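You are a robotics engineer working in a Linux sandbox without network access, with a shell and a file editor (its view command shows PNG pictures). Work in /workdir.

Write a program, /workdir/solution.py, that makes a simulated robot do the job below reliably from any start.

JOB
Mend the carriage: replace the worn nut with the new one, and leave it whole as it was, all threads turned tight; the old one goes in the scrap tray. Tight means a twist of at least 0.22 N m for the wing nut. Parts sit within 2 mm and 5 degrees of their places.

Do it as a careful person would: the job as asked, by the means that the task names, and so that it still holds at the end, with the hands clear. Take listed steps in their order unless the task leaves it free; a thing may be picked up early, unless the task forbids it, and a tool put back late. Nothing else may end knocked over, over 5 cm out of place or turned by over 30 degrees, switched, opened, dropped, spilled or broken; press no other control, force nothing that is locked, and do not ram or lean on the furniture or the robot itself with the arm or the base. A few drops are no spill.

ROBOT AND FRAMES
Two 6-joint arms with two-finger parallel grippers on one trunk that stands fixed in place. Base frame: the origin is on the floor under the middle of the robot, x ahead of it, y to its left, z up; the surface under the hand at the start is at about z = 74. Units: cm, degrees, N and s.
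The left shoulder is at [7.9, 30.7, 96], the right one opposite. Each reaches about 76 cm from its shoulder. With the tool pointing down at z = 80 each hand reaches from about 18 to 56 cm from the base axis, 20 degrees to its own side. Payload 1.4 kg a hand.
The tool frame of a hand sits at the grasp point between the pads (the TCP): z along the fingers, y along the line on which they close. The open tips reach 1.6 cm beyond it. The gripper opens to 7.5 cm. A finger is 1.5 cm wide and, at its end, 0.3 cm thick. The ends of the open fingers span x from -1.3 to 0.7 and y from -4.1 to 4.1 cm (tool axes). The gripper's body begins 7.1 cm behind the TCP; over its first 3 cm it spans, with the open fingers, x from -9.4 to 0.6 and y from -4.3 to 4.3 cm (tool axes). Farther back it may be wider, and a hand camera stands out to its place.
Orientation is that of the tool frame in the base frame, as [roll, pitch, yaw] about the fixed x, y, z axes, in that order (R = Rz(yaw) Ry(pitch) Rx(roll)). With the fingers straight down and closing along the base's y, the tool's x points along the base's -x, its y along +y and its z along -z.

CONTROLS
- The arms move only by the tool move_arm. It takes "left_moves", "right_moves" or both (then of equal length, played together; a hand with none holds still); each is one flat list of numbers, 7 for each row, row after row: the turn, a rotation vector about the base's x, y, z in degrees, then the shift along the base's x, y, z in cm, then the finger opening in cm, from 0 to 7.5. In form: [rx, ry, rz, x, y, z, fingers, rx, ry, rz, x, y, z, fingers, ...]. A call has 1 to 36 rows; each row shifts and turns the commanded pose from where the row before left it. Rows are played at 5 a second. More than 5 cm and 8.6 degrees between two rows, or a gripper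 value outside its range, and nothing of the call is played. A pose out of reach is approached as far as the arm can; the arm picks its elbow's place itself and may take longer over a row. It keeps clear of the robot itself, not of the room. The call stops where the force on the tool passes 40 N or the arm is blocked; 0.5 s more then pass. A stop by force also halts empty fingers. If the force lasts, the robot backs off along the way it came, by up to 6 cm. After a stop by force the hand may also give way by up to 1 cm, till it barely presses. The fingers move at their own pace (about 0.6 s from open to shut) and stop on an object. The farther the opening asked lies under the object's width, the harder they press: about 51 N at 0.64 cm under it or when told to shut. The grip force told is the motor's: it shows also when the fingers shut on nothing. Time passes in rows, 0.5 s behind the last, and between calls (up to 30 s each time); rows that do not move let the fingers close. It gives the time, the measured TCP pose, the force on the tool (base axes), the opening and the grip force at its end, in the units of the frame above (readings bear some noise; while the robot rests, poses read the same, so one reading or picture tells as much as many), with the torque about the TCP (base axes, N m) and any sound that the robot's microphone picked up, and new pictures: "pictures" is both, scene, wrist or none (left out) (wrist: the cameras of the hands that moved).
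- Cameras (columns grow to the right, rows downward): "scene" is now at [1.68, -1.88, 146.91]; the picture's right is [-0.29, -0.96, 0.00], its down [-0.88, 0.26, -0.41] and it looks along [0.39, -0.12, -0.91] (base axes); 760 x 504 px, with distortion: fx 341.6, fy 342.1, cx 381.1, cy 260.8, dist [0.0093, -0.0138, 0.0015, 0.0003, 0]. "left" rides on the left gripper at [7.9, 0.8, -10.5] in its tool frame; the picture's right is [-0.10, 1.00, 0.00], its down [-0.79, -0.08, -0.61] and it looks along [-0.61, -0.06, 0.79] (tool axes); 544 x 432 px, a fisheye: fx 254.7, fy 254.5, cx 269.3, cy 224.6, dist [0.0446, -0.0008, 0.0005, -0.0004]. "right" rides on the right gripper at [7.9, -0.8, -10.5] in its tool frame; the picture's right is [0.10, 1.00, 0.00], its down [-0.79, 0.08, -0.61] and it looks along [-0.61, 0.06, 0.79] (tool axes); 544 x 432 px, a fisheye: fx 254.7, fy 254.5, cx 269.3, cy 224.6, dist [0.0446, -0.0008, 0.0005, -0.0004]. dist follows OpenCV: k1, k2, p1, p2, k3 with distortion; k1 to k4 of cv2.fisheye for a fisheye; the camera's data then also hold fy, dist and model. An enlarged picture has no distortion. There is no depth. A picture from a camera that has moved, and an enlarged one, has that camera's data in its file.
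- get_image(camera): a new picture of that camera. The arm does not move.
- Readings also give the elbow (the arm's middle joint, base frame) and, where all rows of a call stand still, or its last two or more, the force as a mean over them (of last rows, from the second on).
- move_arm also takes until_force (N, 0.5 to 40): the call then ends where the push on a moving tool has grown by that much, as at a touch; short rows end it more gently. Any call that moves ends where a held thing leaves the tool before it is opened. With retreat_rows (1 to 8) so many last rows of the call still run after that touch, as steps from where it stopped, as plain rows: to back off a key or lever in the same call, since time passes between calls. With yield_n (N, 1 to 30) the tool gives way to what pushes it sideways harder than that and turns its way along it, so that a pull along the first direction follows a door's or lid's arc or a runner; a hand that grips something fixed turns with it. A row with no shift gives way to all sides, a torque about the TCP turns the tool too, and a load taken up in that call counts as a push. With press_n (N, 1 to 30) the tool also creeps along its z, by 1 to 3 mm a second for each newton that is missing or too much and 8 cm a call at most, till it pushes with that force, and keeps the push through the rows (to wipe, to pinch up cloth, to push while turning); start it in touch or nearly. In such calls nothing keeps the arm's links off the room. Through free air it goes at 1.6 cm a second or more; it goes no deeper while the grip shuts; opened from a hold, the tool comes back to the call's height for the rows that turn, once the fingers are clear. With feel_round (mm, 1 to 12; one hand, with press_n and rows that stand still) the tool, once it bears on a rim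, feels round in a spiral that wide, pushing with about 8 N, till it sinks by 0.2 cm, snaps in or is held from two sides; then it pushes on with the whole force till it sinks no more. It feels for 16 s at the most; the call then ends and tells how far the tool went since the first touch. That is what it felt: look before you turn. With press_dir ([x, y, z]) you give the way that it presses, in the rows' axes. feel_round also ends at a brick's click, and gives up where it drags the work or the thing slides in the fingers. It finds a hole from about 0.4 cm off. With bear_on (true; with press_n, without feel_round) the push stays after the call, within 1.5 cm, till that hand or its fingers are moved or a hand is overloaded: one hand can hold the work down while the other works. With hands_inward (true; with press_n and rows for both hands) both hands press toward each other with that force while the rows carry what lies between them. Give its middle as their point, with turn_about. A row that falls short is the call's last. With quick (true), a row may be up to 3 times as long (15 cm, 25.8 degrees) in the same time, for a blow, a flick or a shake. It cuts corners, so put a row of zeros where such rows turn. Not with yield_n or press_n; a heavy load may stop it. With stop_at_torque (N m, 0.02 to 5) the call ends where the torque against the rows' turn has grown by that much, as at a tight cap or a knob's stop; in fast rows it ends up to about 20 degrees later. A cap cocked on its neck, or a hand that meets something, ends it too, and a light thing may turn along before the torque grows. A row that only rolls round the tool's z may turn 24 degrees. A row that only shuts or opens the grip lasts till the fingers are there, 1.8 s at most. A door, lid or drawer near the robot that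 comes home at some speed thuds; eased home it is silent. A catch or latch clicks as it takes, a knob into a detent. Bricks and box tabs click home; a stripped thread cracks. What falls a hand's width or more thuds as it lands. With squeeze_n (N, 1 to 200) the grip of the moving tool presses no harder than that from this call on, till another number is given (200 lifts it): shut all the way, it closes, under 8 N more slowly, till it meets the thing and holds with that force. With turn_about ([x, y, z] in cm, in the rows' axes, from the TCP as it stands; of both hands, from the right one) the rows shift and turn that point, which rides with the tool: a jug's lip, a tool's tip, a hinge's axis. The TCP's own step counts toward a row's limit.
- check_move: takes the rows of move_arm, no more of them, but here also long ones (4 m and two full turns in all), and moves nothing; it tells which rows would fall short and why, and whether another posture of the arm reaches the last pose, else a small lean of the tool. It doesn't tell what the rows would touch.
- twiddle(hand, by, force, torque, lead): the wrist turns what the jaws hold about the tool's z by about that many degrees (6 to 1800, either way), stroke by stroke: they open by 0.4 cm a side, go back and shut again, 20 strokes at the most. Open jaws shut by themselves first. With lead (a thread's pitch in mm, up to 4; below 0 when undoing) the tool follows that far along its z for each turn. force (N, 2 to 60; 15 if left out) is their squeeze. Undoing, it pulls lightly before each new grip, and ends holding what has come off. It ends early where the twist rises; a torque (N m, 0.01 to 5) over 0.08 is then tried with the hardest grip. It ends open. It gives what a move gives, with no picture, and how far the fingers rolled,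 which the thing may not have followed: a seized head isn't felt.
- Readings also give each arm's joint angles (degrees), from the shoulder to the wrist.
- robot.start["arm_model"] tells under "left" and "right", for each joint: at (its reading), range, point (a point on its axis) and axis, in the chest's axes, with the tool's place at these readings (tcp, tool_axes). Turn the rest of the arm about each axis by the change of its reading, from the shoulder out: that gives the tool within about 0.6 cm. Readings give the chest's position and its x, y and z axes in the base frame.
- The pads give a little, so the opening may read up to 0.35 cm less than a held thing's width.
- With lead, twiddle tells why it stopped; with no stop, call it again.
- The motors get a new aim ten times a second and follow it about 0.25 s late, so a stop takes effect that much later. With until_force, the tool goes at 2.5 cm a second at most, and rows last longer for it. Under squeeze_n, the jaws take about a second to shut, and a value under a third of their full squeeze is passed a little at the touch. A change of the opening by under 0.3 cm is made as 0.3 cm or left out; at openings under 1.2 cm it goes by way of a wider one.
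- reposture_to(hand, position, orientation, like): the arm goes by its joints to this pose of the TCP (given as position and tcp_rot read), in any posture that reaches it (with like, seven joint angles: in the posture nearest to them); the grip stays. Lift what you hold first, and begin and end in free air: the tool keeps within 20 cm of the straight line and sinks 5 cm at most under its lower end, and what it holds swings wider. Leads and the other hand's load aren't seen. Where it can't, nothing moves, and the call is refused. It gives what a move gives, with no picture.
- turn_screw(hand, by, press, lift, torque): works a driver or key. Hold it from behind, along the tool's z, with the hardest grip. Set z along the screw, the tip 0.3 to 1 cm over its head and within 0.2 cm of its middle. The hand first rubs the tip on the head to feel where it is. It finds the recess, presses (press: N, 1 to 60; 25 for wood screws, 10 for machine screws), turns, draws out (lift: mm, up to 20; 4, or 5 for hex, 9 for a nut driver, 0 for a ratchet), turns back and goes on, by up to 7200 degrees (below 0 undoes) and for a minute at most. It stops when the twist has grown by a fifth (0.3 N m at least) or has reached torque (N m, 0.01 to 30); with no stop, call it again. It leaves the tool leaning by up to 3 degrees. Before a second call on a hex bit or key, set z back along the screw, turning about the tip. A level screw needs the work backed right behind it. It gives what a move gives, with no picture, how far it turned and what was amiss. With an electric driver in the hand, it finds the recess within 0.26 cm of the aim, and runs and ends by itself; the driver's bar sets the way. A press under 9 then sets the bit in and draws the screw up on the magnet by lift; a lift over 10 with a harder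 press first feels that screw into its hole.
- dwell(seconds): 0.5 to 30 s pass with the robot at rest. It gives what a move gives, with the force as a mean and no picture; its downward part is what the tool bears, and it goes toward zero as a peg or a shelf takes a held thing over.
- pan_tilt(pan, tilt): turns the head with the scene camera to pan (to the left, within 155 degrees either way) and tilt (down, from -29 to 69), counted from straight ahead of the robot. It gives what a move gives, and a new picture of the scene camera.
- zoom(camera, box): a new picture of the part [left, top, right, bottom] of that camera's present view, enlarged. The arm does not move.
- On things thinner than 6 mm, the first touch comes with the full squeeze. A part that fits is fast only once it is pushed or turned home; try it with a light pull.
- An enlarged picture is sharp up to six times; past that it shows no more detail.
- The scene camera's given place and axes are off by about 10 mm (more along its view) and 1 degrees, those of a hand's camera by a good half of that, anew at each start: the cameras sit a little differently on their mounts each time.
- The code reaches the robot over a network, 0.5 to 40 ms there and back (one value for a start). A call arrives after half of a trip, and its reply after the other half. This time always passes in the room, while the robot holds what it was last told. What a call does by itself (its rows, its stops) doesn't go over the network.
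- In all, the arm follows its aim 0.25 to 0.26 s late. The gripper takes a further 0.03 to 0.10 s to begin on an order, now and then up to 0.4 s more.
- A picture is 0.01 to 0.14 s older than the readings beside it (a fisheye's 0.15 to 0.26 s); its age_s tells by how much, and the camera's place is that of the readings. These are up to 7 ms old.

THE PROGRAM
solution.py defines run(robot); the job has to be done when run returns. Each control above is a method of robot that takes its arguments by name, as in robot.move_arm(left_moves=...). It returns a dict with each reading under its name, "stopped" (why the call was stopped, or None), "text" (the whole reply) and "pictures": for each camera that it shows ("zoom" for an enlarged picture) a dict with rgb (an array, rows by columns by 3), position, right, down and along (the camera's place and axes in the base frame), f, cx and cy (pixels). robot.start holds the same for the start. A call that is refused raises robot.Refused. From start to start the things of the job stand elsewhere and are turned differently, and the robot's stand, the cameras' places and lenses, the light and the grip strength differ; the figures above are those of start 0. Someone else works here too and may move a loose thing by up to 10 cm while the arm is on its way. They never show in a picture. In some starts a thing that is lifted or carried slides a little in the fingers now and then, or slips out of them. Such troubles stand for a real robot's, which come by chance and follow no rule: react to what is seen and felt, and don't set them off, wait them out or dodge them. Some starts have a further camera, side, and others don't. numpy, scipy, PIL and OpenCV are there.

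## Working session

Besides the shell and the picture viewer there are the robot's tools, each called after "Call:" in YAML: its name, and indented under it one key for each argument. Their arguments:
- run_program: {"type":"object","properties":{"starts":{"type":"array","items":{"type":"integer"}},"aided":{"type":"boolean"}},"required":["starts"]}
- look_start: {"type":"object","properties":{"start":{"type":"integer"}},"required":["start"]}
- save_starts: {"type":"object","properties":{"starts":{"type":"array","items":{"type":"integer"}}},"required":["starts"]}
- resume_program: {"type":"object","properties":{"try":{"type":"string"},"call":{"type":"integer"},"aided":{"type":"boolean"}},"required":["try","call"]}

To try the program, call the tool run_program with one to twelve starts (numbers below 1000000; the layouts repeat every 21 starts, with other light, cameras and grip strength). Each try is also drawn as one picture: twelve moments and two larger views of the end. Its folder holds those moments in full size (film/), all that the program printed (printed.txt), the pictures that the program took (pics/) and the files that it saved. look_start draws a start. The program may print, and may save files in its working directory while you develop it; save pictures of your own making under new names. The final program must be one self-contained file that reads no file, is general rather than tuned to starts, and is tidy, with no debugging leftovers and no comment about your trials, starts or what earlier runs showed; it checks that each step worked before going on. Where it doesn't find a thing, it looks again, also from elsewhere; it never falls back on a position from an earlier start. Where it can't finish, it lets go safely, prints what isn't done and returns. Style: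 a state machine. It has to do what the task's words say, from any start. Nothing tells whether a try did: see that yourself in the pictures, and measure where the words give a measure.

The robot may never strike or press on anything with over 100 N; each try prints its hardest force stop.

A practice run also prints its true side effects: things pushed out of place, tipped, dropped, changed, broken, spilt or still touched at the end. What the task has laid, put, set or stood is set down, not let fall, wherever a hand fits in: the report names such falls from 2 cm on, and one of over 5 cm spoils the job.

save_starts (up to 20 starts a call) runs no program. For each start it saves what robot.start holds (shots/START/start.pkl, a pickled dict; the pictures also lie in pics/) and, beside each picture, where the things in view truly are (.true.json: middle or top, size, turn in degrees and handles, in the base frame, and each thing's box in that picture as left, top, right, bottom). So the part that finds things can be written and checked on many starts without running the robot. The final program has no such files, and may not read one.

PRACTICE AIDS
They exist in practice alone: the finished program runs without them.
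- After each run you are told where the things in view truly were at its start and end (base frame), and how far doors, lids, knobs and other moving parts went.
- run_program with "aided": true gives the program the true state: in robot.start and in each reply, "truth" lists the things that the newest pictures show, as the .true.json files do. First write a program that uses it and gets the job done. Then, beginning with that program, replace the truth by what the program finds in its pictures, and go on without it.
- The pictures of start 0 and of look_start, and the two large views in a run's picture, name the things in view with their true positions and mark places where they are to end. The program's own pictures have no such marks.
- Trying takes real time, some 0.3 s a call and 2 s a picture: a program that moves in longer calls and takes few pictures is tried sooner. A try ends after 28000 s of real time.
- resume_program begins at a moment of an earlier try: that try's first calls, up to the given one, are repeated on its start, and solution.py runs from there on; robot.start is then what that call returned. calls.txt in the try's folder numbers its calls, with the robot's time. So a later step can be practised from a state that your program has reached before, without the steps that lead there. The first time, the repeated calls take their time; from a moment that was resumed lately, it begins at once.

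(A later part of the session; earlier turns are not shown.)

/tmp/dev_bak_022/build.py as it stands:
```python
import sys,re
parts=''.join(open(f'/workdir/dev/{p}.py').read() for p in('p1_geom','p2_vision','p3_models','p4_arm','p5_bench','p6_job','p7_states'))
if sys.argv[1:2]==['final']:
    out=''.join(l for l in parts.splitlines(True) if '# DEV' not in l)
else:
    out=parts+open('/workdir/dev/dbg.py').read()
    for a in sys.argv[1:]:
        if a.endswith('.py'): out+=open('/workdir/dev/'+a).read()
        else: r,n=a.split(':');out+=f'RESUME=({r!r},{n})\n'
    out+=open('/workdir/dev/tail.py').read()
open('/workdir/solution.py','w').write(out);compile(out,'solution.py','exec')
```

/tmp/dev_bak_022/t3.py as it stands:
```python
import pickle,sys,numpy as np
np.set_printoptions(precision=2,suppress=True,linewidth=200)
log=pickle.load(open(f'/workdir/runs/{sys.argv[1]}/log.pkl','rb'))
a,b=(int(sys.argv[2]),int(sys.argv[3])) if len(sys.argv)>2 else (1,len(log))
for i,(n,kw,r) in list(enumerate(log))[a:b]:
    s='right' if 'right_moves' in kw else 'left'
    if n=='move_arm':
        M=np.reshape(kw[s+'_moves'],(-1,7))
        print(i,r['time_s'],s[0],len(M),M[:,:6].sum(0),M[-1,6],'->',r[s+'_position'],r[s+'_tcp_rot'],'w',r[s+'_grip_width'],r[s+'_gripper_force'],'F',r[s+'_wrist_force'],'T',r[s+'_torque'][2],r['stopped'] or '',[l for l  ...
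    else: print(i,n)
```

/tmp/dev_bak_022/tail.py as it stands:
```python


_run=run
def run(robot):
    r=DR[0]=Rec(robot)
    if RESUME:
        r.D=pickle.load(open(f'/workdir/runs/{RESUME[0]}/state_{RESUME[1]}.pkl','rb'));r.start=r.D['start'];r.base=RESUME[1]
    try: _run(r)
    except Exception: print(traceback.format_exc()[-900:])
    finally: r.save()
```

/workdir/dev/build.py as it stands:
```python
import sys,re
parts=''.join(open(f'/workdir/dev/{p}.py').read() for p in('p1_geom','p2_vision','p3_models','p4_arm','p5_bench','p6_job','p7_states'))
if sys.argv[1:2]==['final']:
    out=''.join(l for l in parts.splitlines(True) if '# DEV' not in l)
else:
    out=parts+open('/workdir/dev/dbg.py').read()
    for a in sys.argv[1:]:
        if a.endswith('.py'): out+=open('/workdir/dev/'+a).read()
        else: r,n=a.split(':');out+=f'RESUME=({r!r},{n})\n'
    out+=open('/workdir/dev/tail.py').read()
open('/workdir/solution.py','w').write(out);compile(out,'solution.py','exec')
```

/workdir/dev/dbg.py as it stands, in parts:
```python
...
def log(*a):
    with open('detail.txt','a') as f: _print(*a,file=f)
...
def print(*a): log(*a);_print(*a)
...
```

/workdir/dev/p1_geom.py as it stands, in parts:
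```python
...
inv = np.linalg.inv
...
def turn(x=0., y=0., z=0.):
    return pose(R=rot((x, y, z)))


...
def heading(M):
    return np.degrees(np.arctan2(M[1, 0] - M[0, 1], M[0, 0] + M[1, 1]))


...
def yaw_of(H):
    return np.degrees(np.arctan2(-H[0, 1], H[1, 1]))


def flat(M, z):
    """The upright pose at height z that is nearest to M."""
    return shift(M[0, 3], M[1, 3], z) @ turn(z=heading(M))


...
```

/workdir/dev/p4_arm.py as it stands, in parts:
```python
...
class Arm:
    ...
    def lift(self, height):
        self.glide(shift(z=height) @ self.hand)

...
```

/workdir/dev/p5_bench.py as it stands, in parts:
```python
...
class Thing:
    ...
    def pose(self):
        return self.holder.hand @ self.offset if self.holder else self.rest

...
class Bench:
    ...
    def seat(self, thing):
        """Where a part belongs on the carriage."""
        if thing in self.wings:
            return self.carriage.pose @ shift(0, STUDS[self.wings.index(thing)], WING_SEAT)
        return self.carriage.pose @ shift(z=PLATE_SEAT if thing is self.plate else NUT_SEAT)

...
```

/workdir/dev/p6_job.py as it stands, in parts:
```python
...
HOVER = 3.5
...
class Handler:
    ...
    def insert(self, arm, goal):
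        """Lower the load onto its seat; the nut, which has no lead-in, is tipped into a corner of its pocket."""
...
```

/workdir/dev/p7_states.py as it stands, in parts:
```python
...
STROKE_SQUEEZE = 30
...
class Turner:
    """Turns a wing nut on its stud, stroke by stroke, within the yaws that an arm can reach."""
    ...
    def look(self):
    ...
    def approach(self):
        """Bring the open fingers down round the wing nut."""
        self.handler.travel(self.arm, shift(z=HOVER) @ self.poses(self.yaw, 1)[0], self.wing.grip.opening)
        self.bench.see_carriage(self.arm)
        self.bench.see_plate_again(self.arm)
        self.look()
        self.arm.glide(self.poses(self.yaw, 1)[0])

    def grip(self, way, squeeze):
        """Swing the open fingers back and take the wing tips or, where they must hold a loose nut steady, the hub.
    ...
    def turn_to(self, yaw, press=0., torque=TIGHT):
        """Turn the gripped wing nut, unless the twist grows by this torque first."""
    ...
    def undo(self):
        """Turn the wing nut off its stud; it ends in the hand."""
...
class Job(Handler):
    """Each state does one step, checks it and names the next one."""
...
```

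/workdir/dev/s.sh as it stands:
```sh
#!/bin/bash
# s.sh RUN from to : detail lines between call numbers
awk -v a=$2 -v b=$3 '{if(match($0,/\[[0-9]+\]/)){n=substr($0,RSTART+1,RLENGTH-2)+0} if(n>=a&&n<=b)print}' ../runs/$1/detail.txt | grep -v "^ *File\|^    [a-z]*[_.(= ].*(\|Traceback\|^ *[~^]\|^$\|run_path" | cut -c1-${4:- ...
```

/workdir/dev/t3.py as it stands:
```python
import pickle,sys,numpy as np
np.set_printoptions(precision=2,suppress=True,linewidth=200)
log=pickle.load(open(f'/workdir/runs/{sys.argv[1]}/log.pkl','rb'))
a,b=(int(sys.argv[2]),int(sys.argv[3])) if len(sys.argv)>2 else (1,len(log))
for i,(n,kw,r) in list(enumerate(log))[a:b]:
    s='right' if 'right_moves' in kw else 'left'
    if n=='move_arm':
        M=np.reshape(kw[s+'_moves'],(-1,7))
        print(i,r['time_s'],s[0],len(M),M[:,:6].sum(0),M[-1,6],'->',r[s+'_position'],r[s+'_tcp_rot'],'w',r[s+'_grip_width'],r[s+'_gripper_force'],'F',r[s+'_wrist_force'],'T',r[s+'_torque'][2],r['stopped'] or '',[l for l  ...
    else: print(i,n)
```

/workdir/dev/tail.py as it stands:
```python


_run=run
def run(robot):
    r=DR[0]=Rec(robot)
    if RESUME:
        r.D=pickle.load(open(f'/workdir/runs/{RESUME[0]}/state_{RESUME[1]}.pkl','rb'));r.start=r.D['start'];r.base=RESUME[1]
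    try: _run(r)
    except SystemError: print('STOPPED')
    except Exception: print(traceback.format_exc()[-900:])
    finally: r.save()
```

```bash
cd /workdir/dev && python3 t3.py 030_start118 250 266 | cut -c1-200; ./s.sh 030_start118 263 280 170 | head; python3 t3.py 030_start106 160 176 | cut -c1-200;  python3 t3.py 043_start227 230 238 | cut -c1-200
```

```text
250 414.1 l 4 [ 0.05  0.02 -0.47  0.09 -0.24 -0.2 ] 5.4 -> [48.68, 8.64, 81.69] [178.8, 19.9, 59.9] w 5.43 0.1 F [-4.0, 1.9, 1.2] T -0.03  []
251 415.6 l 1 [0. 0. 0. 0. 0. 0.] 0.0 -> [48.83, 8.59, 81.66] [178.4, 19.9, 59.8] w 3.74 28.3 F [1.8, -0.7, 0.9] T -0.01  []
252 421.0 l 24 [  1.95   5.24 180.35  -0.71  -0.37  -0.2 ] 0.0 -> [48.02, 8.0, 81.67] [-179.9, 15.8, -119.9] w 3.74 28.4 F [-5.2, 2.7, 0.6] T -0.07  []
253 422.8 l 6 [-0.  -0.  -0.   0.  -0.   2.3] 0.0 -> [47.93, 8.04, 81.92] [178.9, 15.7, -119.7] w 3.74 28.4 F [-1.5, 1.1, -6.5] T -0.06  []
254 424.4 l 5 [ 0.   0.   0.  -0.   0.  -2.3] 0.0 -> [48.07, 8.03, 81.79] [179.9, 15.8, -119.5] w 3.74 28.4 F [-1.6, 0.4, 1.5] T 0.1  []
255 425.3 l 1 [0. 0. 0. 0. 0. 0.] 5.4 -> [48.06, 8.04, 81.8] [179.9, 15.8, -119.5] w 5.43 0.1 F [0.4, -1.7, 0.7] T 0.04  []
256 428.7 l 14 [  -2.14   -5.42 -180.71    0.62    0.6     0.03] 5.4 -> [48.54, 8.76, 81.62] [178.5, 19.7, 59.6] w 5.43 0.0 F [-4.4, 1.9, -0.1] T 0.02  []
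257 dwell
258 zoom
259 431.4 l 4 [ 0.05  0.09 -0.04  0.16 -0.16  0.2 ] 5.4 -> [48.88, 8.62, 81.77] [178.4, 19.7, 59.6] w 5.43 0.1 F [-1.6, 1.4, -0.6] T -0.02  []
260 432.7 l 4 [ 0.09  0.15 -0.06 -0.12 -0.06  0.08] 5.4 -> [48.71, 8.51, 81.89] [178.9, 19.8, 59.6] w 5.43 0.1 F [4.8, -2.0, -0.4] T -0.03  []
261 434.1 l 1 [0. 0. 0. 0. 0. 0.] 0.0 -> [48.79, 8.65, 81.6] [178.8, 19.8, 59.5] w 3.72 28.0 F [-2.4, 0.2, 0.5] T 0.04  []
262 439.4 l 24 [  1.92   5.23 180.82  -0.65  -0.34  -0.35] 0.0 -> [48.02, 8.12, 81.61] [180.0, 15.6, -119.3] w 3.74 29.1 F [-4.7, 2.9, -0.6] T -0.05  []
263 442.4 l 6 [-0.  -0.  -0.   0.  -0.   2.3] 0.0 -> [47.99, 8.23, 83.65] [179.4, 16.1, -119.4] w 0.0 38.7 F [0.4, -1.1, 0.5] T 0.02 stopped in row 6 (left hand): the held thing left the tool; the com
264 443.4 l 1 [0. 0. 0. 0. 0. 0.] 1.6 -> [47.99, 8.24, 83.64] [179.4, 16.1, -119.4] w 1.61 0.1 F [-0.2, -1.2, 0.3] T -0.03  []
265 445.5 l 8 [-0.  -0.  -0.   0.  -0.   3.5] 1.6 -> [47.79, 8.21, 86.7] [178.9, 16.1, -119.7] w 1.61 0.1 F [-5.4, 2.8, -1.2] T -0.06  []
  [269] l wing nut 29 0.30 [0.   6.39 5.23] h137.4 t0.1  [([48.3, 9.7, 80.2], -59.0, 53)]
  [269] l wing nut 29 0.31 [0.16 6.56 5.  ] h130.7 t0.2  [([48.3, 9.7, 80.2], -59.0, 53)]
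  [271] l wing nut 9 0.56 [3.05 6.78 1.39] h110.9 t0.7  [([48.3, 9.7, 80.2], -59.0, 53)]
  [272] l wing nut 19 0.31 [0.36 1.89 5.2 ] h6.8 t2.6  [([48.3, 9.7, 80.2], -59.0, 53)]
  [276] l wing nut 24 0.26 [-0.01  6.39  5.07] h20.6 t0.6  [([48.3, 9.7, 80.2], -59.0, 53)]
  [276] l wing nut 37 0.39 [0.16 6.57 4.76] h21.8 t0.2  [([48.3, 9.7, 80.2], -59.0, 53)]
  [278] l wing nut 12 1.00 [2.54 4.68 1.29] h73.1 t1.5  [([48.3, 9.7, 80.2], -59.0, 53)]
  [279] l wing nut 46 0.53 [0.61 6.92 4.89] h-0.3 t2.1  [([48.3, 9.7, 80.2], -59.0, 53)]
160 236.3 r 6 [ 0.   -0.   -0.    0.02  0.01  2.3 ] 0.0 -> [48.44, -14.8, 83.16] [177.4, 17.0, -69.6] w 3.71 27.2 F [-4.6, -1.6, -1.1] T 0.03  []
161 237.6 r 1 [0. 0. 0. 0. 0. 0.] 0.0 -> [48.5, -14.88, 83.24] [177.4, 17.0, -69.7] w 3.67 49.8 F [-1.4, -0.5, -1.6] T -0.02  []
162 dwell
163 zoom
164 get_image
165 242.6 r 16 [ -3.1   -2.74 -98.17  -0.21  -9.45  -5.8 ] 0.0 -> [48.39, -24.27, 78.02] [-178.9, 15.6, -166.7] w 3.67 50.4 F [0.0, -0.4, 0.3] T 0.06  []
166 dwell
167 zoom
168 246.2 r 6 [-0.02  0.22  0.03 -0.14 -0.07 -1.68] 0.0 -> [48.33, -24.49, 76.37] [-178.5, 15.4, -166.9] w 2.69 50.9 F [-0.4, -0.7, 0.3] T 0.0  []
169 247.3 r 3 [ 0.24  0.07  0.26 -0.05  0.09 -0.4 ] 0.0 -> [48.21, -24.38, 75.86] [-178.5, 15.2, -166.8] w 2.69 51.4 F [-2.9, -0.7, 1.6] T -0.02  []
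170 248.4 r 3 [ 0.27 -0.05  0.2   0.02  0.03 -0.2 ] 0.0 -> [48.27, -24.47, 75.63] [-178.8, 15.3, -166.5] w 2.69 50.5 F [-1.0, 0.1, -0.5] T -0.01  []
171 dwell
172 zoom
173 zoom
174 250.8 r 1 [0. 0. 0. 0. 0. 0.] 5.4 -> [48.24, -24.42, 75.54] [-178.8, 15.2, -166.5] w 5.39 0.1 F [-1.5, 0.3, 0.2] T 0.03  []
175 252.9 r 8 [-0.   -0.    0.    0.02  0.    3.49] 5.4 -> [48.03, -24.39, 78.66] [-178.9, 14.9, -166.5] w 5.39 0.0 F [-0.4, 0.5, -0.7] T 0.01  []
230 zoom
231 325.3 l 4 [ 0.15  0.17 -0.32 -0.18  0.25 -0.03] 5.4 -> [53.16, 6.27, 81.57] [-177.6, 24.1, 128.0] w 5.4 0.0 F [-7.1, 2.9, 0.2] T 0.08  []
232 326.7 l 4 [-0.18 -0.33 -0.02  0.06 -0.03  0.3 ] 5.4 -> [53.35, 6.17, 81.83] [-177.9, 24.4, 127.9] w 5.4 0.1 F [1.2, -0.1, -1.0] T 0.0  []
233 328.2 l 1 [0. 0. 0. 0. 0. 0.] 0.0 -> [53.21, 6.21, 81.91] [-177.6, 24.6, 127.9] w 3.73 30.7 F [-5.9, 1.1, 0.2] T 0.05  []
234 331.2 l 12 [ 0.47  1.7  91.13  0.15 -1.05 -0.27] 0.0 -> [53.12, 5.24, 81.84] [-178.1, 22.1, -141.4] w 3.73 30.9 F [-5.7, 2.9, 0.0] T -0.04  []
235 333.0 l 1 [0. 0. 0. 0. 0. 0.] 5.4 -> [53.16, 5.31, 81.86] [-178.1, 22.0, -141.3] w 5.42 0.0 F [0.0, 0.0, -0.5] T 0.03  []
236 335.2 l 8 [ -0.49  -1.44 -90.29  -0.03   0.84  -0.32] 5.4 -> [53.63, 5.97, 81.82] [-178.1, 25.0, 128.6] w 5.42 0.0 F [-1.7, 1.9, 0.9] T -0.02  []
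237 dwell
```

```bash
cd /workdir/dev && for r in 032_start200 032_start204 032_start206 043_start221 043_start225 032_start190; do n=$(awk '/STATE take_off_plate/{exit} /WINDOW/{w=$5-$4} /tug/{if(w<170 && $3>1.0){gsub(/[\[\]]/,"",$1);print $1}}' ../runs/$r/detail.txt); echo "== $r $n"; python3 t3.py $r $((n-14)) $n | grep " 12 \| 13 \| 1 \[" | cut -c1-170;  ./s.sh $r $((n-14)) $n 120 | grep "wing nut"; done
```

```text
== 032_start200 243
231 320.9 l 1 [0. 0. 0. 0. 0. 0.] 5.4 -> [53.34, 10.85, 81.32] [179.7, 15.0, -157.0] w 5.4 0.0 F [1.9, -0.3, 0.2] T 0.0  []
235 325.8 l 1 [0. 0. 0. 0. 0. 0.] 0.0 -> [53.44, 11.38, 81.48] [-176.5, 17.6, 113.8] w 3.72 25.9 F [-7.5, 2.7, -0.3] T 0.04  []
236 328.8 l 12 [ 4.65  0.86 90.26 -0.17 -0.57 -0.21] 0.0 -> [53.33, 10.8, 81.49] [-179.9, 15.2, -157.1] w 3.72 26.2 F [-6.7, 3.2, 0.3] T -0.06  []
237 329.7 l 1 [0. 0. 0. 0. 0. 0.] 5.4 -> [53.39, 10.84, 81.41] [-180.0, 15.2, -157.1] w 5.4 0.0 F [-1.7, 1.0, -0.3] T -0.02  []
241 335.8 l 1 [0. 0. 0. 0. 0. 0.] 0.0 -> [53.39, 11.39, 80.99] [-176.5, 17.4, 114.2] w 1.59 25.7 F [-2.5, 1.2, 1.2] T 0.0  []
242 338.8 l 12 [ 4.71  0.96 89.92 -0.16 -0.49 -0.25] 0.0 -> [53.29, 10.87, 80.95] [-180.0, 14.7, -156.9] w 1.59 26.0 F [-3.9, 2.9, -0.1] T -0.02  []
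  [234] l wing nut 136 0.91 [ 0.   -6.39  5.51] h111.3 t0.4  [([53.5, 10.6, 80.6], -158.0, 0)]
  [240] l wing nut 115 0.85 [ 0.   -6.39  5.55] h21.8 t0.7  [([53.5, 10.6, 80.6], -68.0, 0)]
== 032_start204 249
236 319.3 r 1 [0. 0. 0. 0. 0. 0.] 5.4 -> [53.33, 0.16, 81.62] [178.4, 30.6, -99.4] w 5.41 0.0 F [7.2, 2.5, -0.1] T -0.07  []
240 324.3 r 1 [0. 0. 0. 0. 0. 0.] 0.0 -> [52.83, 1.39, 82.36] [175.4, 30.8, 168.9] w 3.74 27.7 F [-0.2, -0.7, 0.0] T -0.08  []
241 327.2 r 12 [-2.04 -1.73 90.36  0.31 -1.08 -0.34] 0.0 -> [53.19, 0.28, 82.31] [178.2, 30.5, -99.4] w 3.74 27.9 F [-6.9, -4.2, 1.0] T -0.03  []
242 328.2 r 1 [0. 0. 0. 0. 0. 0.] 5.4 -> [53.19, 0.31, 81.97] [178.1, 30.7, -99.4] w 5.44 0.0 F [0.4, -0.9, 0.1] T -0.02  []
247 334.9 r 1 [0. 0. 0. 0. 0. 0.] 0.0 -> [52.79, 1.39, 81.71] [175.4, 30.8, 168.7] w 1.6 29.2 F [6.1, 5.0, 0.4] T -0.04  []
248 337.8 r 12 [-1.76 -1.84 90.81  0.35 -0.98 -0.16] 0.0 -> [53.2, 0.2, 81.63] [178.4, 30.7, -99.5] w 1.6 28.8 F [-4.9, -2.5, -0.4] T -0.03  []
  [239] r wing nut 129 0.90 [ 0.03 -6.41  5.48] h-4.5 t0.6  [([53.5, 0.6, 80.6], -96.0, 0)]
  [245] r wing nut 125 0.93 [ 0.02 -6.38  5.49] h84.4 t0.7  [([53.5, 0.7, 80.6], -5.0, 0)]
== 032_start206 249
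237 328.6 l 1 [0. 0. 0. 0. 0. 0.] 0.0 -> [53.15, 6.1, 81.71] [-178.0, 24.7, 127.0] w 3.74 25.5 F [-4.3, 1.4, 0.3] T 0.02  []
238 331.7 l 13 [ 0.58  1.62 91.52  0.01 -0.84 -0.42] 0.0 -> [53.21, 5.33, 81.7] [-178.1, 22.8, -141.8] w 3.72 30.5 F [6.6, -3.8, 1.6] T -0.06  []
239 332.6 l 1 [0. 0. 0. 0. 0. 0.] 5.4 -> [53.33, 5.4, 81.54] [-178.2, 23.2, -141.4] w 5.43 0.0 F [-1.2, 0.2, 0.1] T 0.02  []
247 343.9 l 1 [0. 0. 0. 0. 0. 0.] 0.0 -> [53.29, 6.15, 82.02] [-177.8, 24.7, 127.5] w 1.6 31.3 F [5.7, -3.0, 0.1] T -0.05  []
248 346.8 l 12 [ 0.74  1.78 91.33 -0.05 -0.81 -0.57] 0.0 -> [53.22, 5.24, 81.81] [-178.1, 22.9, -141.5] w 1.6 30.9 F [-6.5, 3.5, 0.4] T -0.01  []
  [235] l wing nut 137 0.96 [-0.02 -6.42  5.48] h123.5 t0.8  [([53.5, 5.6, 80.6], -146.0, 0)]
  [242] l wing nut 117 0.89 [ 0.01 -6.39  5.51] h35.0 t0.7  [([53.5, 5.6, 80.6], -55.0, 0)]
== 043_start221 247
237 329.5 l 1 [0. 0. 0. 0. 0. 0.] 0.0 -> [53.43, 11.4, 81.45] [-176.7, 17.8, 113.5] w 3.72 31.2 F [6.6, -3.1, 0.8] T 0.05  []
238 332.5 l 12 [ 4.87  1.18 90.2  -0.21 -0.61 -0.32] 0.0 -> [53.28, 10.79, 81.39] [-179.7, 15.2, -156.9] w 3.72 31.3 F [-5.0, 2.5, 0.1] T 0.01  []
239 333.4 l 1 [0. 0. 0. 0. 0. 0.] 5.4 -> [53.31, 10.86, 81.31] [-179.7, 15.3, -156.9] w 5.4 0.0 F [0.4, 0.5, 1.3] T -0.03  []
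245 341.8 l 1 [0. 0. 0. 0. 0. 0.] 0.0 -> [53.39, 11.47, 81.43] [-176.3, 18.0, 114.4] w 1.59 25.7 F [0.7, 0.6, 0.6] T 0.0  []
246 344.7 l 12 [ 5.05  1.2  89.63 -0.26 -0.63 -0.18] 0.0 -> [53.23, 10.81, 81.41] [-179.6, 15.0, -157.2] w 1.59 26.4 F [3.2, -1.1, 1.3] T -0.05  []
  [235] l wing nut 143 0.96 [ 0.   -6.39  5.51] h111.4 t0.2  [([53.5, 10.6, 80.6], -158.0, 0)]
  [242] l wing nut 111 0.82 [ 0.03 -6.38  5.54] h21.8 t0.6  [([53.5, 10.6, 80.6], -68.0, 0)]
== 043_start225 257
243 334.5 r 1 [0. 0. 0. 0. 0. 0.] 5.4 -> [53.37, 0.1, 81.71] [178.1, 30.9, -99.4] w 5.4 0.0 F [2.2, 1.4, 0.9] T -0.03  []
248 340.6 r 1 [0. 0. 0. 0. 0. 0.] 0.0 -> [52.85, 1.31, 82.07] [175.0, 30.6, 169.5] w 3.75 28.7 F [1.2, 0.1, 0.5] T -0.02  []
249 343.7 r 12 [-1.98 -2.3  89.76  0.51 -1.09 -0.14] 0.0 -> [53.27, 0.04, 82.13] [178.3, 30.8, -99.2] w 3.75 28.0 F [-8.7, -3.3, -0.2] T -0.08  []
250 344.8 r 1 [0. 0. 0. 0. 0. 0.] 5.4 -> [53.29, 0.14, 82.09] [178.4, 30.8, -99.3] w 5.43 0.1 F [0.0, 1.1, 0.4] T 0.03  []
255 351.6 r 1 [0. 0. 0. 0. 0. 0.] 0.0 -> [52.86, 1.22, 81.67] [175.3, 30.6, 168.7] w 1.62 28.8 F [-0.3, -0.4, 0.3] T -0.02  []
256 354.5 r 12 [-1.81 -2.17 90.74  0.49 -1.09 -0.32] 0.0 -> [53.28, 0.09, 81.53] [178.1, 31.2, -99.3] w 1.62 29.3 F [-8.4, -3.4, 0.0] T -0.03  []
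  [246] r wing nut 135 0.94 [ 0.02 -6.4   5.5 ] h-3.7 t0.6  [([53.5, 0.6, 80.6], -95.0, 0)]
  [253] r wing nut 110 0.89 [ 0.01 -6.37  5.51] h84.8 t0.5  [([53.5, 0.6, 80.6], -5.0, 0)]
== 032_start190 386
376 559.8 r 1 [0. 0. 0. 0. 0. 0.] 0.0 -> [48.36, -1.8, 81.88] [-177.6, 17.0, -167.8] w 3.72 28.5 F [-1.0, -2.2, 0.2] T 0.02  []
377 562.9 r 13 [ 1.23  3.27 91.78  0.24 -0.1  -0.34] 0.0 -> [48.77, -2.1, 81.91] [179.7, 15.7, -77.4] w 3.72 27.8 F [-7.8, -5.0, 0.3] T -0.1  []
378 563.8 r 1 [0. 0. 0. 0. 0. 0.] 5.4 -> [48.69, -1.94, 81.95] [179.6, 16.0, -77.3] w 5.41 0.1 F [-1.8, -0.9, 0.5] T -0.02  []
384 572.4 r 1 [0. 0. 0. 0. 0. 0.] 0.0 -> [48.29, -1.95, 81.57] [-177.9, 16.9, -167.5] w 1.59 30.1 F [3.1, 1.5, 1.4] T -0.02  []
385 575.3 r 12 [ 1.31  2.89 91.    0.18  0.01 -0.15] 0.0 -> [48.72, -2.12, 81.59] [179.4, 15.9, -77.6] w 1.61 30.1 F [-3.8, -2.9, -0.1] T -0.04  []
  [373] r wing nut 138 0.93 [0.   6.34 5.52] h11.2 t0.4  [([48.5, -1.6, 80.6], 101.0, 0)]
  [381] r wing nut 117 0.91 [0.01 6.37 5.55] h102.1 t0.8  [([48.5, -1.6, 80.6], -168.0, 0)]
```

```bash
cd /workdir/dev && cat > x7.py <<'EOF'

def cycles(job,count=14):
    b=job.bench;rng=np.random.default_rng(int(time.time()*1000)%100000)
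    wing=min(b.wings,key=lambda w:abs(w.pose[1,3]))
    done=0
    try:
        for k in range(count):
            t=Turner(job,wing);t.undo();done+=1
            arm=t.arm
            print('OFF',k,DR[0].n)
            lean=t.lean
            goal=flat(b.seat(wing),b.seat(wing)[2,3])@turn(z=heading(inv(b.seat(wing))@wing.pose)-yaw_of(arm.hand)+rng.uniform(t.low+15,t.high-15))
            job.insert(arm,goal)
            t=Turner(job,wing);t.approach()
            for i in range(rng.integers(2,5)):
                t.grip(-1,STROKE_SQUEEZE);t.turn_to(t.low,PRESS_UP*t.nearly_off);arm.grip(wing.grip.opening)
            t.look();arm.lift(HOVER)
    except Setback as e:
        print('FAILED',done,DR[0].n,e);log('  TB',' < '.join(f.name for f in traceback.extract_tb(sys.exc_info()[2])[::-1]))
    raise SystemError('stop')
PRESS_UP=globals().get('PRESS',.35)
Job.take_off_wing_nuts=cycles
EOF
python3 build.py x7.py
```

```text
(no output)
```

Call:
run_program:
  starts: [227,225,221,206]
  aided: true

```text
start 227: the program ran to its end; ended at 2176 s after 1738 calls; force stops 0; side effects: none; picture: runs/044_start227/film.png
truly, at the start (base frame, cm): new nut middle [53.1, 32.8, 76.0], turned 135.0 degrees; keeper plate middle [53.5, 12.0, 78.4], turned -90.0 degrees; wing nut middle [53.5, 18.4, 79.9], turned -90.0 degrees; wing nut middle [53.5, 5.6, 79.9], turned -90.0 degrees; worn nut middle [53.5, 12.0, 79.2], turned -90.0 degrees; scrap tray top [56.0, -24.0, 74.4], turned -93.0 degrees; scrap tray middle [56.0, -24.0, 75.4], turned -93.0 degrees
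truly, at the end (base frame, cm): new nut middle [53.1, 32.8, 76.0], turned 135.0 degrees; keeper plate middle [53.5, 12.0, 78.4], turned -90.0 degrees; wing nut middle [53.5, 18.4, 79.9], turned -90.0 degrees; wing nut middle [52.7, 6.3, 80.3], turned -45.0 degrees; worn nut middle [53.5, 12.0, 79.2], turned -90.0 degrees; scrap tray top [56.0, -24.0, 74.4], turned -93.0 degrees; leaflet middle [74.1, 12.6, 87.3], turned -78.0 degrees; scrap tray middle [56.0, -24.0, 75.4], turned -93.0 degrees
OFF 0 270
   regrip 314 0.0 [-0.1  -0.04 -0.85]
OFF 1 364
OFF 2 458
OFF 3 555
OFF 4 681
OFF 5 774
OFF 6 883
OFF 7 995
OFF 8 1118
OFF 9 1253
OFF 10 1380
OFF 11 1474
OFF 12 1566
OFF 13 1693
FAILED 14 1738 a wing nut is not seen on its stud
STOPPED

start 225: the program ran to its end; ended at 430 s after 331 calls; force stops 0; side effects: none; picture: runs/044_start225/film.png
truly, at the start (base frame, cm): new nut middle [39.9, 21.6, 76.0], turned 148.0 degrees; keeper plate middle [53.5, 7.0, 78.4], turned -90.0 degrees; wing nut middle [53.5, 13.4, 79.9], turned -90.0 degrees; wing nut middle [53.5, 0.6, 79.9], turned -90.0 degrees; worn nut middle [53.5, 7.0, 79.2], turned -90.0 degrees; scrap tray top [56.0, -29.0, 74.4], turned -93.0 degrees
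truly, at the end (base frame, cm): new nut middle [39.9, 21.6, 76.0], turned 148.0 degrees; keeper plate middle [53.5, 7.0, 78.4], turned -90.0 degrees; wing nut middle [53.5, 13.4, 79.9], turned -90.0 degrees; wing nut middle [53.5, 0.6, 80.6], turned 171.0 degrees; worn nut middle [53.5, 7.0, 79.2], turned -90.0 degrees; scrap tray top [56.0, -29.0, 74.4], turned -93.0 degrees; scrap tray middle [56.0, -29.0, 75.4], turned -93.0 degrees; leaflet middle [84.9, 14.1, 87.3], turned -103.0 degrees
OFF 0 245
FAILED 1 331 the right arm was stopped: stopped in row 6 (right hand): the held thing left the tool; the commanded pose is now the measured one
STOPPED

start 221: the program ran to its end; ended at 2288 s after 1850 calls; force stops 0; side effects: none; picture: runs/044_start221/film.png
truly, at the start (base frame, cm): new nut middle [34.2, 20.6, 76.0], turned 153.0 degrees; keeper plate middle [53.5, 17.0, 78.4], turned -90.0 degrees; wing nut middle [53.5, 23.4, 79.9], turned -90.0 degrees; wing nut middle [53.5, 10.6, 79.9], turned -90.0 degrees; worn nut middle [53.5, 17.0, 79.2], turned -90.0 degrees; scrap tray top [56.0, -19.0, 74.4], turned -93.0 degrees; scrap tray middle [56.0, -19.0, 75.4], turned -93.0 degrees
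truly, at the end (base frame, cm): new nut middle [34.2, 20.6, 76.0], turned 153.0 degrees; keeper plate middle [53.5, 17.0, 78.4], turned -90.0 degrees; wing nut middle [53.5, 23.4, 79.9], turned -90.0 degrees; wing nut middle [53.5, 10.6, 80.6], turned 173.0 degrees; worn nut middle [53.5, 17.0, 79.2], turned -90.0 degrees; scrap tray top [56.0, -19.0, 74.4], turned -93.0 degrees; leaflet middle [84.5, 9.1, 87.3], turned -103.0 degrees; scrap tray middle [56.0, -19.0, 75.4], turned -93.0 degrees
OFF 0 259
OFF 1 395
OFF 2 497
OFF 3 631
OFF 4 753
OFF 5 855
OFF 6 947
OFF 7 1059
OFF 8 1167
OFF 9 1295
OFF 10 1415
OFF 11 1529
OFF 12 1671
OFF 13 1795
STOPPED

start 206: the program ran to its end; ended at 844 s after 673 calls; force stops 0; side effects: none; picture: runs/044_start206/film.png
truly, at the start (base frame, cm): new nut middle [53.1, 32.8, 76.0], turned 135.0 degrees; keeper plate middle [53.5, 12.0, 78.4], turned -90.0 degrees; wing nut middle [53.5, 18.4, 79.9], turned -90.0 degrees; wing nut middle [53.5, 5.6, 79.9], turned -90.0 degrees; worn nut middle [53.5, 12.0, 79.2], turned -90.0 degrees; scrap tray top [56.0, -24.0, 74.4], turned -93.0 degrees; scrap tray middle [56.0, -24.0, 75.4], turned -93.0 degrees
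truly, at the end (base frame, cm): new nut middle [53.1, 32.8, 76.0], turned 135.0 degrees; keeper plate middle [53.5, 12.0, 78.4], turned -90.0 degrees; wing nut middle [53.5, 18.4, 79.9], turned -90.0 degrees; wing nut middle [54.0, 5.5, 80.9], turned -56.0 degrees; worn nut middle [53.5, 12.0, 79.2], turned -90.0 degrees; scrap tray top [56.0, -24.0, 74.4], turned -93.0 degrees; leaflet middle [74.1, 12.5, 87.3], turned -78.0 degrees; scrap tray middle [56.0, -24.0, 75.4], turned -93.0 degrees
OFF 0 268
OFF 1 362
OFF 2 451
OFF 3 571
FAILED 4 673 a wing nut is not seen on its stud
STOPPED
```

```bash
cd /workdir/dev; for a in "044_start227 1705 1738" "044_start225 300 331" "044_start206 640 673"; do set -- $a; echo "=== $1"; grep " TB " ../runs/$1/detail.txt; ./s.sh $1 $2 $3 150 | grep -v carriage | head -16; python3 t3.py $1 $(($3-26)) $3 | grep -v "dwell\|zoom" | cut -c1-150; done
```

```text
=== 044_start227
  TB look < approach < cycles
  [1707] l wing nut 65 0.72 [ 0.18 -6.62  6.06] h46.1 t2.6 held, slid [ 2.56 -0.14  0.32 -0.03 -0.34 -0.29] [([53.4, 5.6, 81.4], -44.0, 1)]
  [1707] INSERT wing nut [ 2.59 -0.16  0.17 -0.04 -0.28  1.26] lag [ 0.75 -0.68 -2.19] F [-0.3, 0.3, 0.0] [([53.4, 5.6, 81.4], -44.0, 1)]
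  [1715] l wing nut 62 0.69 [ 0.19 -6.53  5.52] h46.2 t2.4 held, slid [ 0.93 -0.38  0.08 -0.   -0.14 -0.1 ] [([53.3, 5.8, 81.0], -44.0, 1)]
  [1715] INSERT wing nut [ 2.36 -0.49  0.26  0.04 -0.22  0.72] lag [ 0.99 -0.84 -1.28] F [1.6, -0.8, 1.9] [([53.3, 5.8, 81.0], -44.0, 1)]
WINDOW left 24 -82.5 37.5
  [1726] l keeper plate 91 0.95 [0.   0.03 4.02] h-0.4 t0.4  [([53.5, 12.0, 78.4], -90.0, 0)]
  [1727] l wing nut 42 0.32 [ 0.   -6.41  5.51] h74.2 t0.1  [([52.7, 6.3, 80.3], -45.0, 52)]
  [1727] l wing nut 61 0.49 [ 0.18 -6.24  4.76] h69.9 t0.7  [([52.7, 6.3, 80.3], -45.0, 52)]
  [1731] l wing nut 44 0.33 [ 0.   -6.4   5.33] h59.8 t0.1  [([52.7, 6.3, 80.3], -45.0, 52)]
  [1731] l wing nut 49 0.51 [ 0.18 -6.21  4.58] h52.1 t0.0  [([52.7, 6.3, 80.3], -45.0, 52)]
  [1735] l wing nut 42 0.33 [ 0.   -6.41  5.52] h74.4 t0.1  [([52.7, 6.3, 80.3], -45.0, 52)]
  [1735] l wing nut 51 0.53 [ 0.18 -6.2   4.58] h52.1 t0.4  [([52.7, 6.3, 80.3], -45.0, 52)]
FAILED 14 1738 a wing nut is not seen on its stud
  TB look < approach < cycles
STOPPED
1712 2155.4 l 3 [-0.   -0.   -0.05 -0.04  0.08 -0.22] 0.0 -> [52.99, 6.27, 82.09] [-178.5, 24.6, 135.1] w 1.57 51.7 F [1.6, -1.0, 3.5] T 0.03  []
1716 2157.7 l 1 [0. 0. 0. 0. 0. 0.] 5.4 -> [52.95, 6.33, 81.95] [-178.5, 24.7, 135.1] w 5.38 0.0 F [0.7, -0.6, 0.6] T 0.0  []
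1717 2159.9 l 8 [-0.   -0.    0.   -0.02  0.03  3.51] 5.4 -> [52.86, 6.45, 84.67] [-178.3, 24.1, 135.2] w 5.38 0.1 F [4.9, -3.0, -0.2] T 0.03  []
1720 2163.0 l 5 [-0.   -0.    0.   -0.01  0.01  1.34] 5.4 -> [52.81, 6.45, 86.0] [-178.3, 24.1, 135.2] w 5.38 0.0 F [-2.0, 0.4, -1.8] T -0.05  []
1721 2164.8 l 6 [-0.17  0.42 23.65  0.45 -0.88 -0.02] 5.4 -> [53.41, 5.66, 86.54] [-177.9, 24.4, 158.5] w 5.38 0.1 F [-3.8, 2.4, 0.5] T 0.01  []
1722 2166.3 l 5 [-0.02  0.15 -0.07 -0.4   0.17 -1.11] 5.4 -> [52.95, 5.77, 85.12] [-177.9, 24.0, 158.9] w 5.38 0.0 F [2.4, -0.1, 0.0] T -0.04  []
1728 2169.3 l 1 [0. 0. 0. 0. 0. 0.] 5.4 -> [52.95, 5.77, 85.12] [-177.9, 24.0, 158.9] w 5.38 0.0 F [2.0, -0.7, -0.3] T -0.06  []
1732 2172.0 l 1 [0. 0. 0. 0. 0. 0.] 5.4 -> [52.95, 5.77, 85.12] [-177.9, 24.0, 158.9] w 5.38 0.1 F [0.6, -0.1, 0.1] T -0.03  []
1736 2174.7 l 1 [0. 0. 0. 0. 0. 0.] 5.4 -> [52.94, 5.76, 85.13] [-177.9, 24.0, 158.9] w 5.38 0.1 F [1.2, -0.5, -0.3] T 0.01  []
=== 044_start225
  TB send < follow < glide < lift < comes_off < undo < cycles
  [300] r wing nut 125 0.87 [-0.   -6.41  5.54] h80.9 t0.9  [([53.5, 0.6, 80.6], -10.0, 0)]
    grip yaw 78 tips w 3.75 h 0.736 lag [0.   0.   0.24] t 391.7
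  [308] r wing nut 113 0.89 [ 0.04 -6.42  5.57] h168.6 t1.6  [([53.5, 0.6, 80.6], -101.0, 0)]
    grip yaw 75 hub w 1.59 h 0.767 lag [0.   0.   0.37] t 402.5
  [314] r wing nut 110 0.88 [ 0.01 -6.39  5.42] h79.0 t0.4  [([53.5, 0.6, 80.6], 169.0, 0)]
WINDOW right 30 -15.0 82.5
  [322] r keeper plate 98 1.00 [0.01 0.04 4.02] h0.0 t0.1  [([53.5, 7.0, 78.4], -90.0, 0)]
  [323] r wing nut 131 0.95 [-0.   -6.39  5.45] h79.1 t0.6  [([53.5, 0.6, 80.6], 169.0, 0)]
  [327] r wing nut 110 0.87 [ 0.01 -6.39  5.43] h79.2 t0.5  [([53.5, 0.6, 80.6], 169.0, 0)]
    grip yaw -14 hub w 1.57 h 0.629 lag [ 0.    0.   -0.24] t 427.5
   # 331 stopped in row 6 (right hand): the held thing left the tool; the commanded pose is now the measured one
FAILED 1 331 the right arm was stopped: stopped in row 6 (right hand): the held thing left the tool; the commanded pose is now the measured one
  TB send < follow < glide < lift < comes_off < undo < cycles
STOPPED
305 395.8 r 1 [0. 0. 0. 0. 0. 0.] 5.4 -> [52.96, 1.35, 82.16] [174.6, 30.8, 161.7] w 5.43 0.1 F [-0.5, -0.6, 0.8] T 0.04  []
306 397.9 r 8 [-2.21 -2.6  90.01  0.12 -1.12 -0.18] 5.4 -> [53.12, 0.31, 81.82] [178.4, 32.0, -106.7] w 5.43 0.0 F [-3.1, -1.1, 0.2] T 0.05  []
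309 400.6 r 4 [-0.86  0.13  0.5   0.04 -0.08  0.07] 5.4 -> [53.3, 0.25, 81.99] [178.6, 31.6, -106.2] w 5.43 0.0 F [-6.4, -2.1, -0.1] T -0.07  []
310 402.5 r 1 [0. 0. 0. 0. 0. 0.] 0.0 -> [53.15, 0.22, 81.62] [178.4, 30.9, -106.0] w 1.59 28.1 F [2.5, 2.1, 0.2] T -0.02  []
311 405.7 r 12 [  2.57   1.04 -90.3   -0.24   1.3   -0.34] 0.0 -> [52.89, 1.47, 81.66] [175.2, 31.0, 162.1] w 1.59 28.8 F [5.5, 5.7, 0.1] T 0.09  []
312 406.6 r 1 [0. 0. 0. 0. 0. 0.] 5.4 -> [52.91, 1.38, 81.58] [175.4, 31.1, 162.0] w 5.4 0.0 F [-1.0, -1.9, -0.2] T 0.04  []
315 410.0 r 8 [ 0.   -0.    0.   -0.01 -0.03  3.5 ] 5.4 -> [52.86, 1.31, 84.34] [176.0, 30.8, 162.2] w 5.4 0.0 F [0.2, -0.4, -2.0] T 0.03  []
316 412.1 r 6 [ 0.   -0.    0.   -0.01 -0.02  2.09] 5.4 -> [53.0, 1.41, 86.95] [175.4, 31.1, 162.0] w 5.4 0.1 F [-4.4, -3.3, -1.6] T -0.02  []
317 414.5 r 9 [-0.72 -0.59 48.69 -0.15 -0.69  0.  ] 5.4 -> [52.73, 0.77, 86.71] [176.7, 31.5, -148.9] w 5.4 0.0 F [0.4, 0.1, -0.7] T 0.0  []
318 416.0 r 5 [ 0.22  0.05  0.36  0.03 -0.09 -0.9 ] 5.4 -> [52.78, 0.74, 86.05] [176.3, 31.8, -148.8] w 5.4 0.1 F [0.7, 1.5, 0.4] T -0.04  []
324 419.7 r 8 [-0.07  0.03 -0.18  0.16 -0.17 -3.7 ] 5.4 -> [53.06, 0.54, 82.85] [176.4, 32.0, -148.8] w 5.4 0.1 F [0.3, 0.2, 0.0] T 0.01  []
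325 421.3 r 5 [  1.27   1.16 -48.33   0.1    0.87  -0.9 ] 5.4 -> [53.25, 1.22, 81.67] [174.5, 30.9, 161.8] w 5.4 0.0 F [-6.9, -5.9, 0.5] T -0.02  []
328 424.1 r 4 [-0.18  0.37  0.44 -0.25  0.05  0.25] 5.4 -> [52.92, 1.22, 81.41] [175.0, 30.5, 162.6] w 5.4 0.0 F [-4.0, -2.8, -0.1] T -0.04  []
329 425.4 r 4 [ 0.08 -0.01  0.16 -0.04  0.14  0.51] 5.4 -> [52.83, 1.39, 81.9] [175.0, 30.5, 162.7] w 5.4 0.1 F [0.7, 0.9, -0.3] T 0.05  []
330 427.5 r 1 [0. 0. 0. 0. 0. 0.] 0.0 -> [52.93, 1.4, 82.43] [174.8, 30.7, 162.5] w 1.57 29.4 F [0.9, 0.3, 0.6] T -0.01  []
=== 044_start206
  TB look < grip < undo < cycles
  [641] l wing nut 109 0.85 [-0.01 -6.4   5.47] h8.3 t0.7  [([53.5, 5.6, 80.6], 98.0, 0)]
    grip yaw -80 hub w 1.6 h 0.667 lag [ 0.   -0.42 -1.64] t 807.8
    [645] tug 0.11 F [-1.0, -1.3, -7.7]
    [648] tug 0.21 F [0.3, 1.0, -6.6]
  [653] l wing nut 139 0.95 [-0.01 -6.41  5.47] h124.7 t0.5  [([53.5, 5.6, 80.6], -145.0, 0)]
    grip yaw -54 tips w 3.72 h 0.667 lag [ 0.   -0.43 -1.72] t 828.1
  [662] l wing nut 52 0.42 [ 0.04 -6.38  5.01] h47.8 t1.4  [([54.0, 5.5, 80.9], -56.0, 13)]
  [662] l wing nut 58 0.46 [ 0.09 -6.24  5.06] h43.2 t0.8  [([54.0, 5.5, 80.9], -56.0, 13)]
  [666] l wing nut 47 0.38 [ 0.03 -6.37  5.  ] h49.5 t1.3  [([54.0, 5.5, 80.9], -56.0, 13)]
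  [666] l wing nut 51 0.40 [ 0.17 -6.32  5.03] h43.4 t0.5  [([54.0, 5.5, 80.9], -56.0, 13)]
  [670] l wing nut 44 0.34 [-0.01 -6.41  5.04] h36.0 t0.3  [([54.0, 5.5, 80.9], -56.0, 13)]
  [670] l wing nut 53 0.42 [ 0.16 -6.33  5.07] h43.4 t1.0  [([54.0, 5.5, 80.9], -56.0, 13)]
FAILED 4 673 a wing nut is not seen on its stud
  TB look < grip < undo < cycles
STOPPED
647 814.9 l 16 [  1.06   3.49 117.49  -0.07  -1.33  -0.21] 0.0 -> [53.11, 5.21, 81.49] [-179.3, 22.1, -142.2] w 1.6 30.9 F [-6.8, 5.1, 0.3] T -0.08  [
648 816.6 l 6 [-0.   -0.   -0.   -0.03  0.03  2.3 ] 0.0 -> [53.09, 5.14, 81.7] [179.9, 21.7, -142.2] w 1.6 31.4 F [0.3, 1.0, -6.6] T -0.02  []
649 818.2 l 5 [ 0.    0.01  0.    0.03 -0.03 -2.3 ] 0.0 -> [53.14, 5.2, 81.57] [-179.4, 22.1, -141.9] w 1.6 30.6 F [2.8, -1.9, 1.8] T 0.05  []
650 819.1 l 1 [0. 0. 0. 0. 0. 0.] 5.4 -> [53.23, 5.1, 81.46] [-179.1, 22.4, -141.8] w 5.39 0.0 F [1.9, -1.4, -0.2] T -0.02  []
651 821.2 l 8 [ -0.8   -2.49 -90.36   0.12   0.75   0.49] 5.4 -> [53.47, 5.59, 82.31] [-178.2, 25.5, 127.9] w 5.39 0.0 F [-1.3, 0.9, 0.6] T -0.01  []
654 823.9 l 4 [ 0.24  0.33 -0.59 -0.22  0.39 -0.42] 5.4 -> [53.24, 6.07, 81.62] [-177.9, 24.8, 127.8] w 5.39 0.0 F [1.4, -1.8, -0.1] T 0.02  []
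655 825.2 l 4 [-0.03 -0.13 -0.36 -0.02  0.07  0.29] 5.4 -> [53.12, 6.17, 81.58] [-177.8, 24.4, 127.3] w 5.39 0.0 F [0.2, 1.0, -0.6] T 0.04  []
656 826.6 l 4 [-0.21 -0.35  0.02  0.07 -0.01  0.33] 5.4 -> [53.16, 6.18, 81.8] [-177.9, 24.5, 127.3] w 5.39 0.0 F [-1.1, -0.2, -0.4] T 0.0  []
657 828.1 l 1 [0. 0. 0. 0. 0. 0.] 0.0 -> [53.17, 6.08, 81.82] [-177.9, 24.9, 127.2] w 3.72 30.8 F [-1.7, 0.2, 0.2] T -0.02  []
658 831.0 l 12 [ 0.86  2.52 91.45  0.08 -1.15 -0.23] 0.0 -> [53.33, 5.11, 82.15] [-178.3, 22.6, -141.8] w 3.72 30.5 F [-4.2, 2.0, -0.8] T -0.06  []
659 833.2 l 1 [0. 0. 0. 0. 0. 0.] 5.4 -> [53.36, 5.16, 82.19] [-178.3, 22.5, -141.7] w 5.43 0.2 F [0.7, -0.1, -0.5] T 0.01  []
660 835.3 l 8 [ -0.85  -2.38 -90.29   0.08   0.7   -0.6 ] 5.4 -> [53.46, 5.73, 81.55] [-178.2, 25.4, 128.4] w 5.43 0.1 F [-2.0, 0.1, 0.5] T 0.01  []
663 837.6 l 1 [0. 0. 0. 0. 0. 0.] 5.4 -> [53.47, 5.73, 81.56] [-178.2, 25.4, 128.4] w 5.43 0.1 F [-0.7, -0.6, -0.1] T 0.02  []
667 840.1 l 1 [0. 0. 0. 0. 0. 0.] 5.4 -> [53.47, 5.73, 81.56] [-178.2, 25.4, 128.4] w 5.43 0.1 F [-1.6, 0.4, 0.2] T 0.03  []
671 842.7 l 1 [0. 0. 0. 0. 0. 0.] 5.4 -> [53.47, 5.73, 81.56] [-178.2, 25.4, 128.4] w 5.43 0.1 F [-2.3, 0.4, -0.1] T 0.02  []
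```

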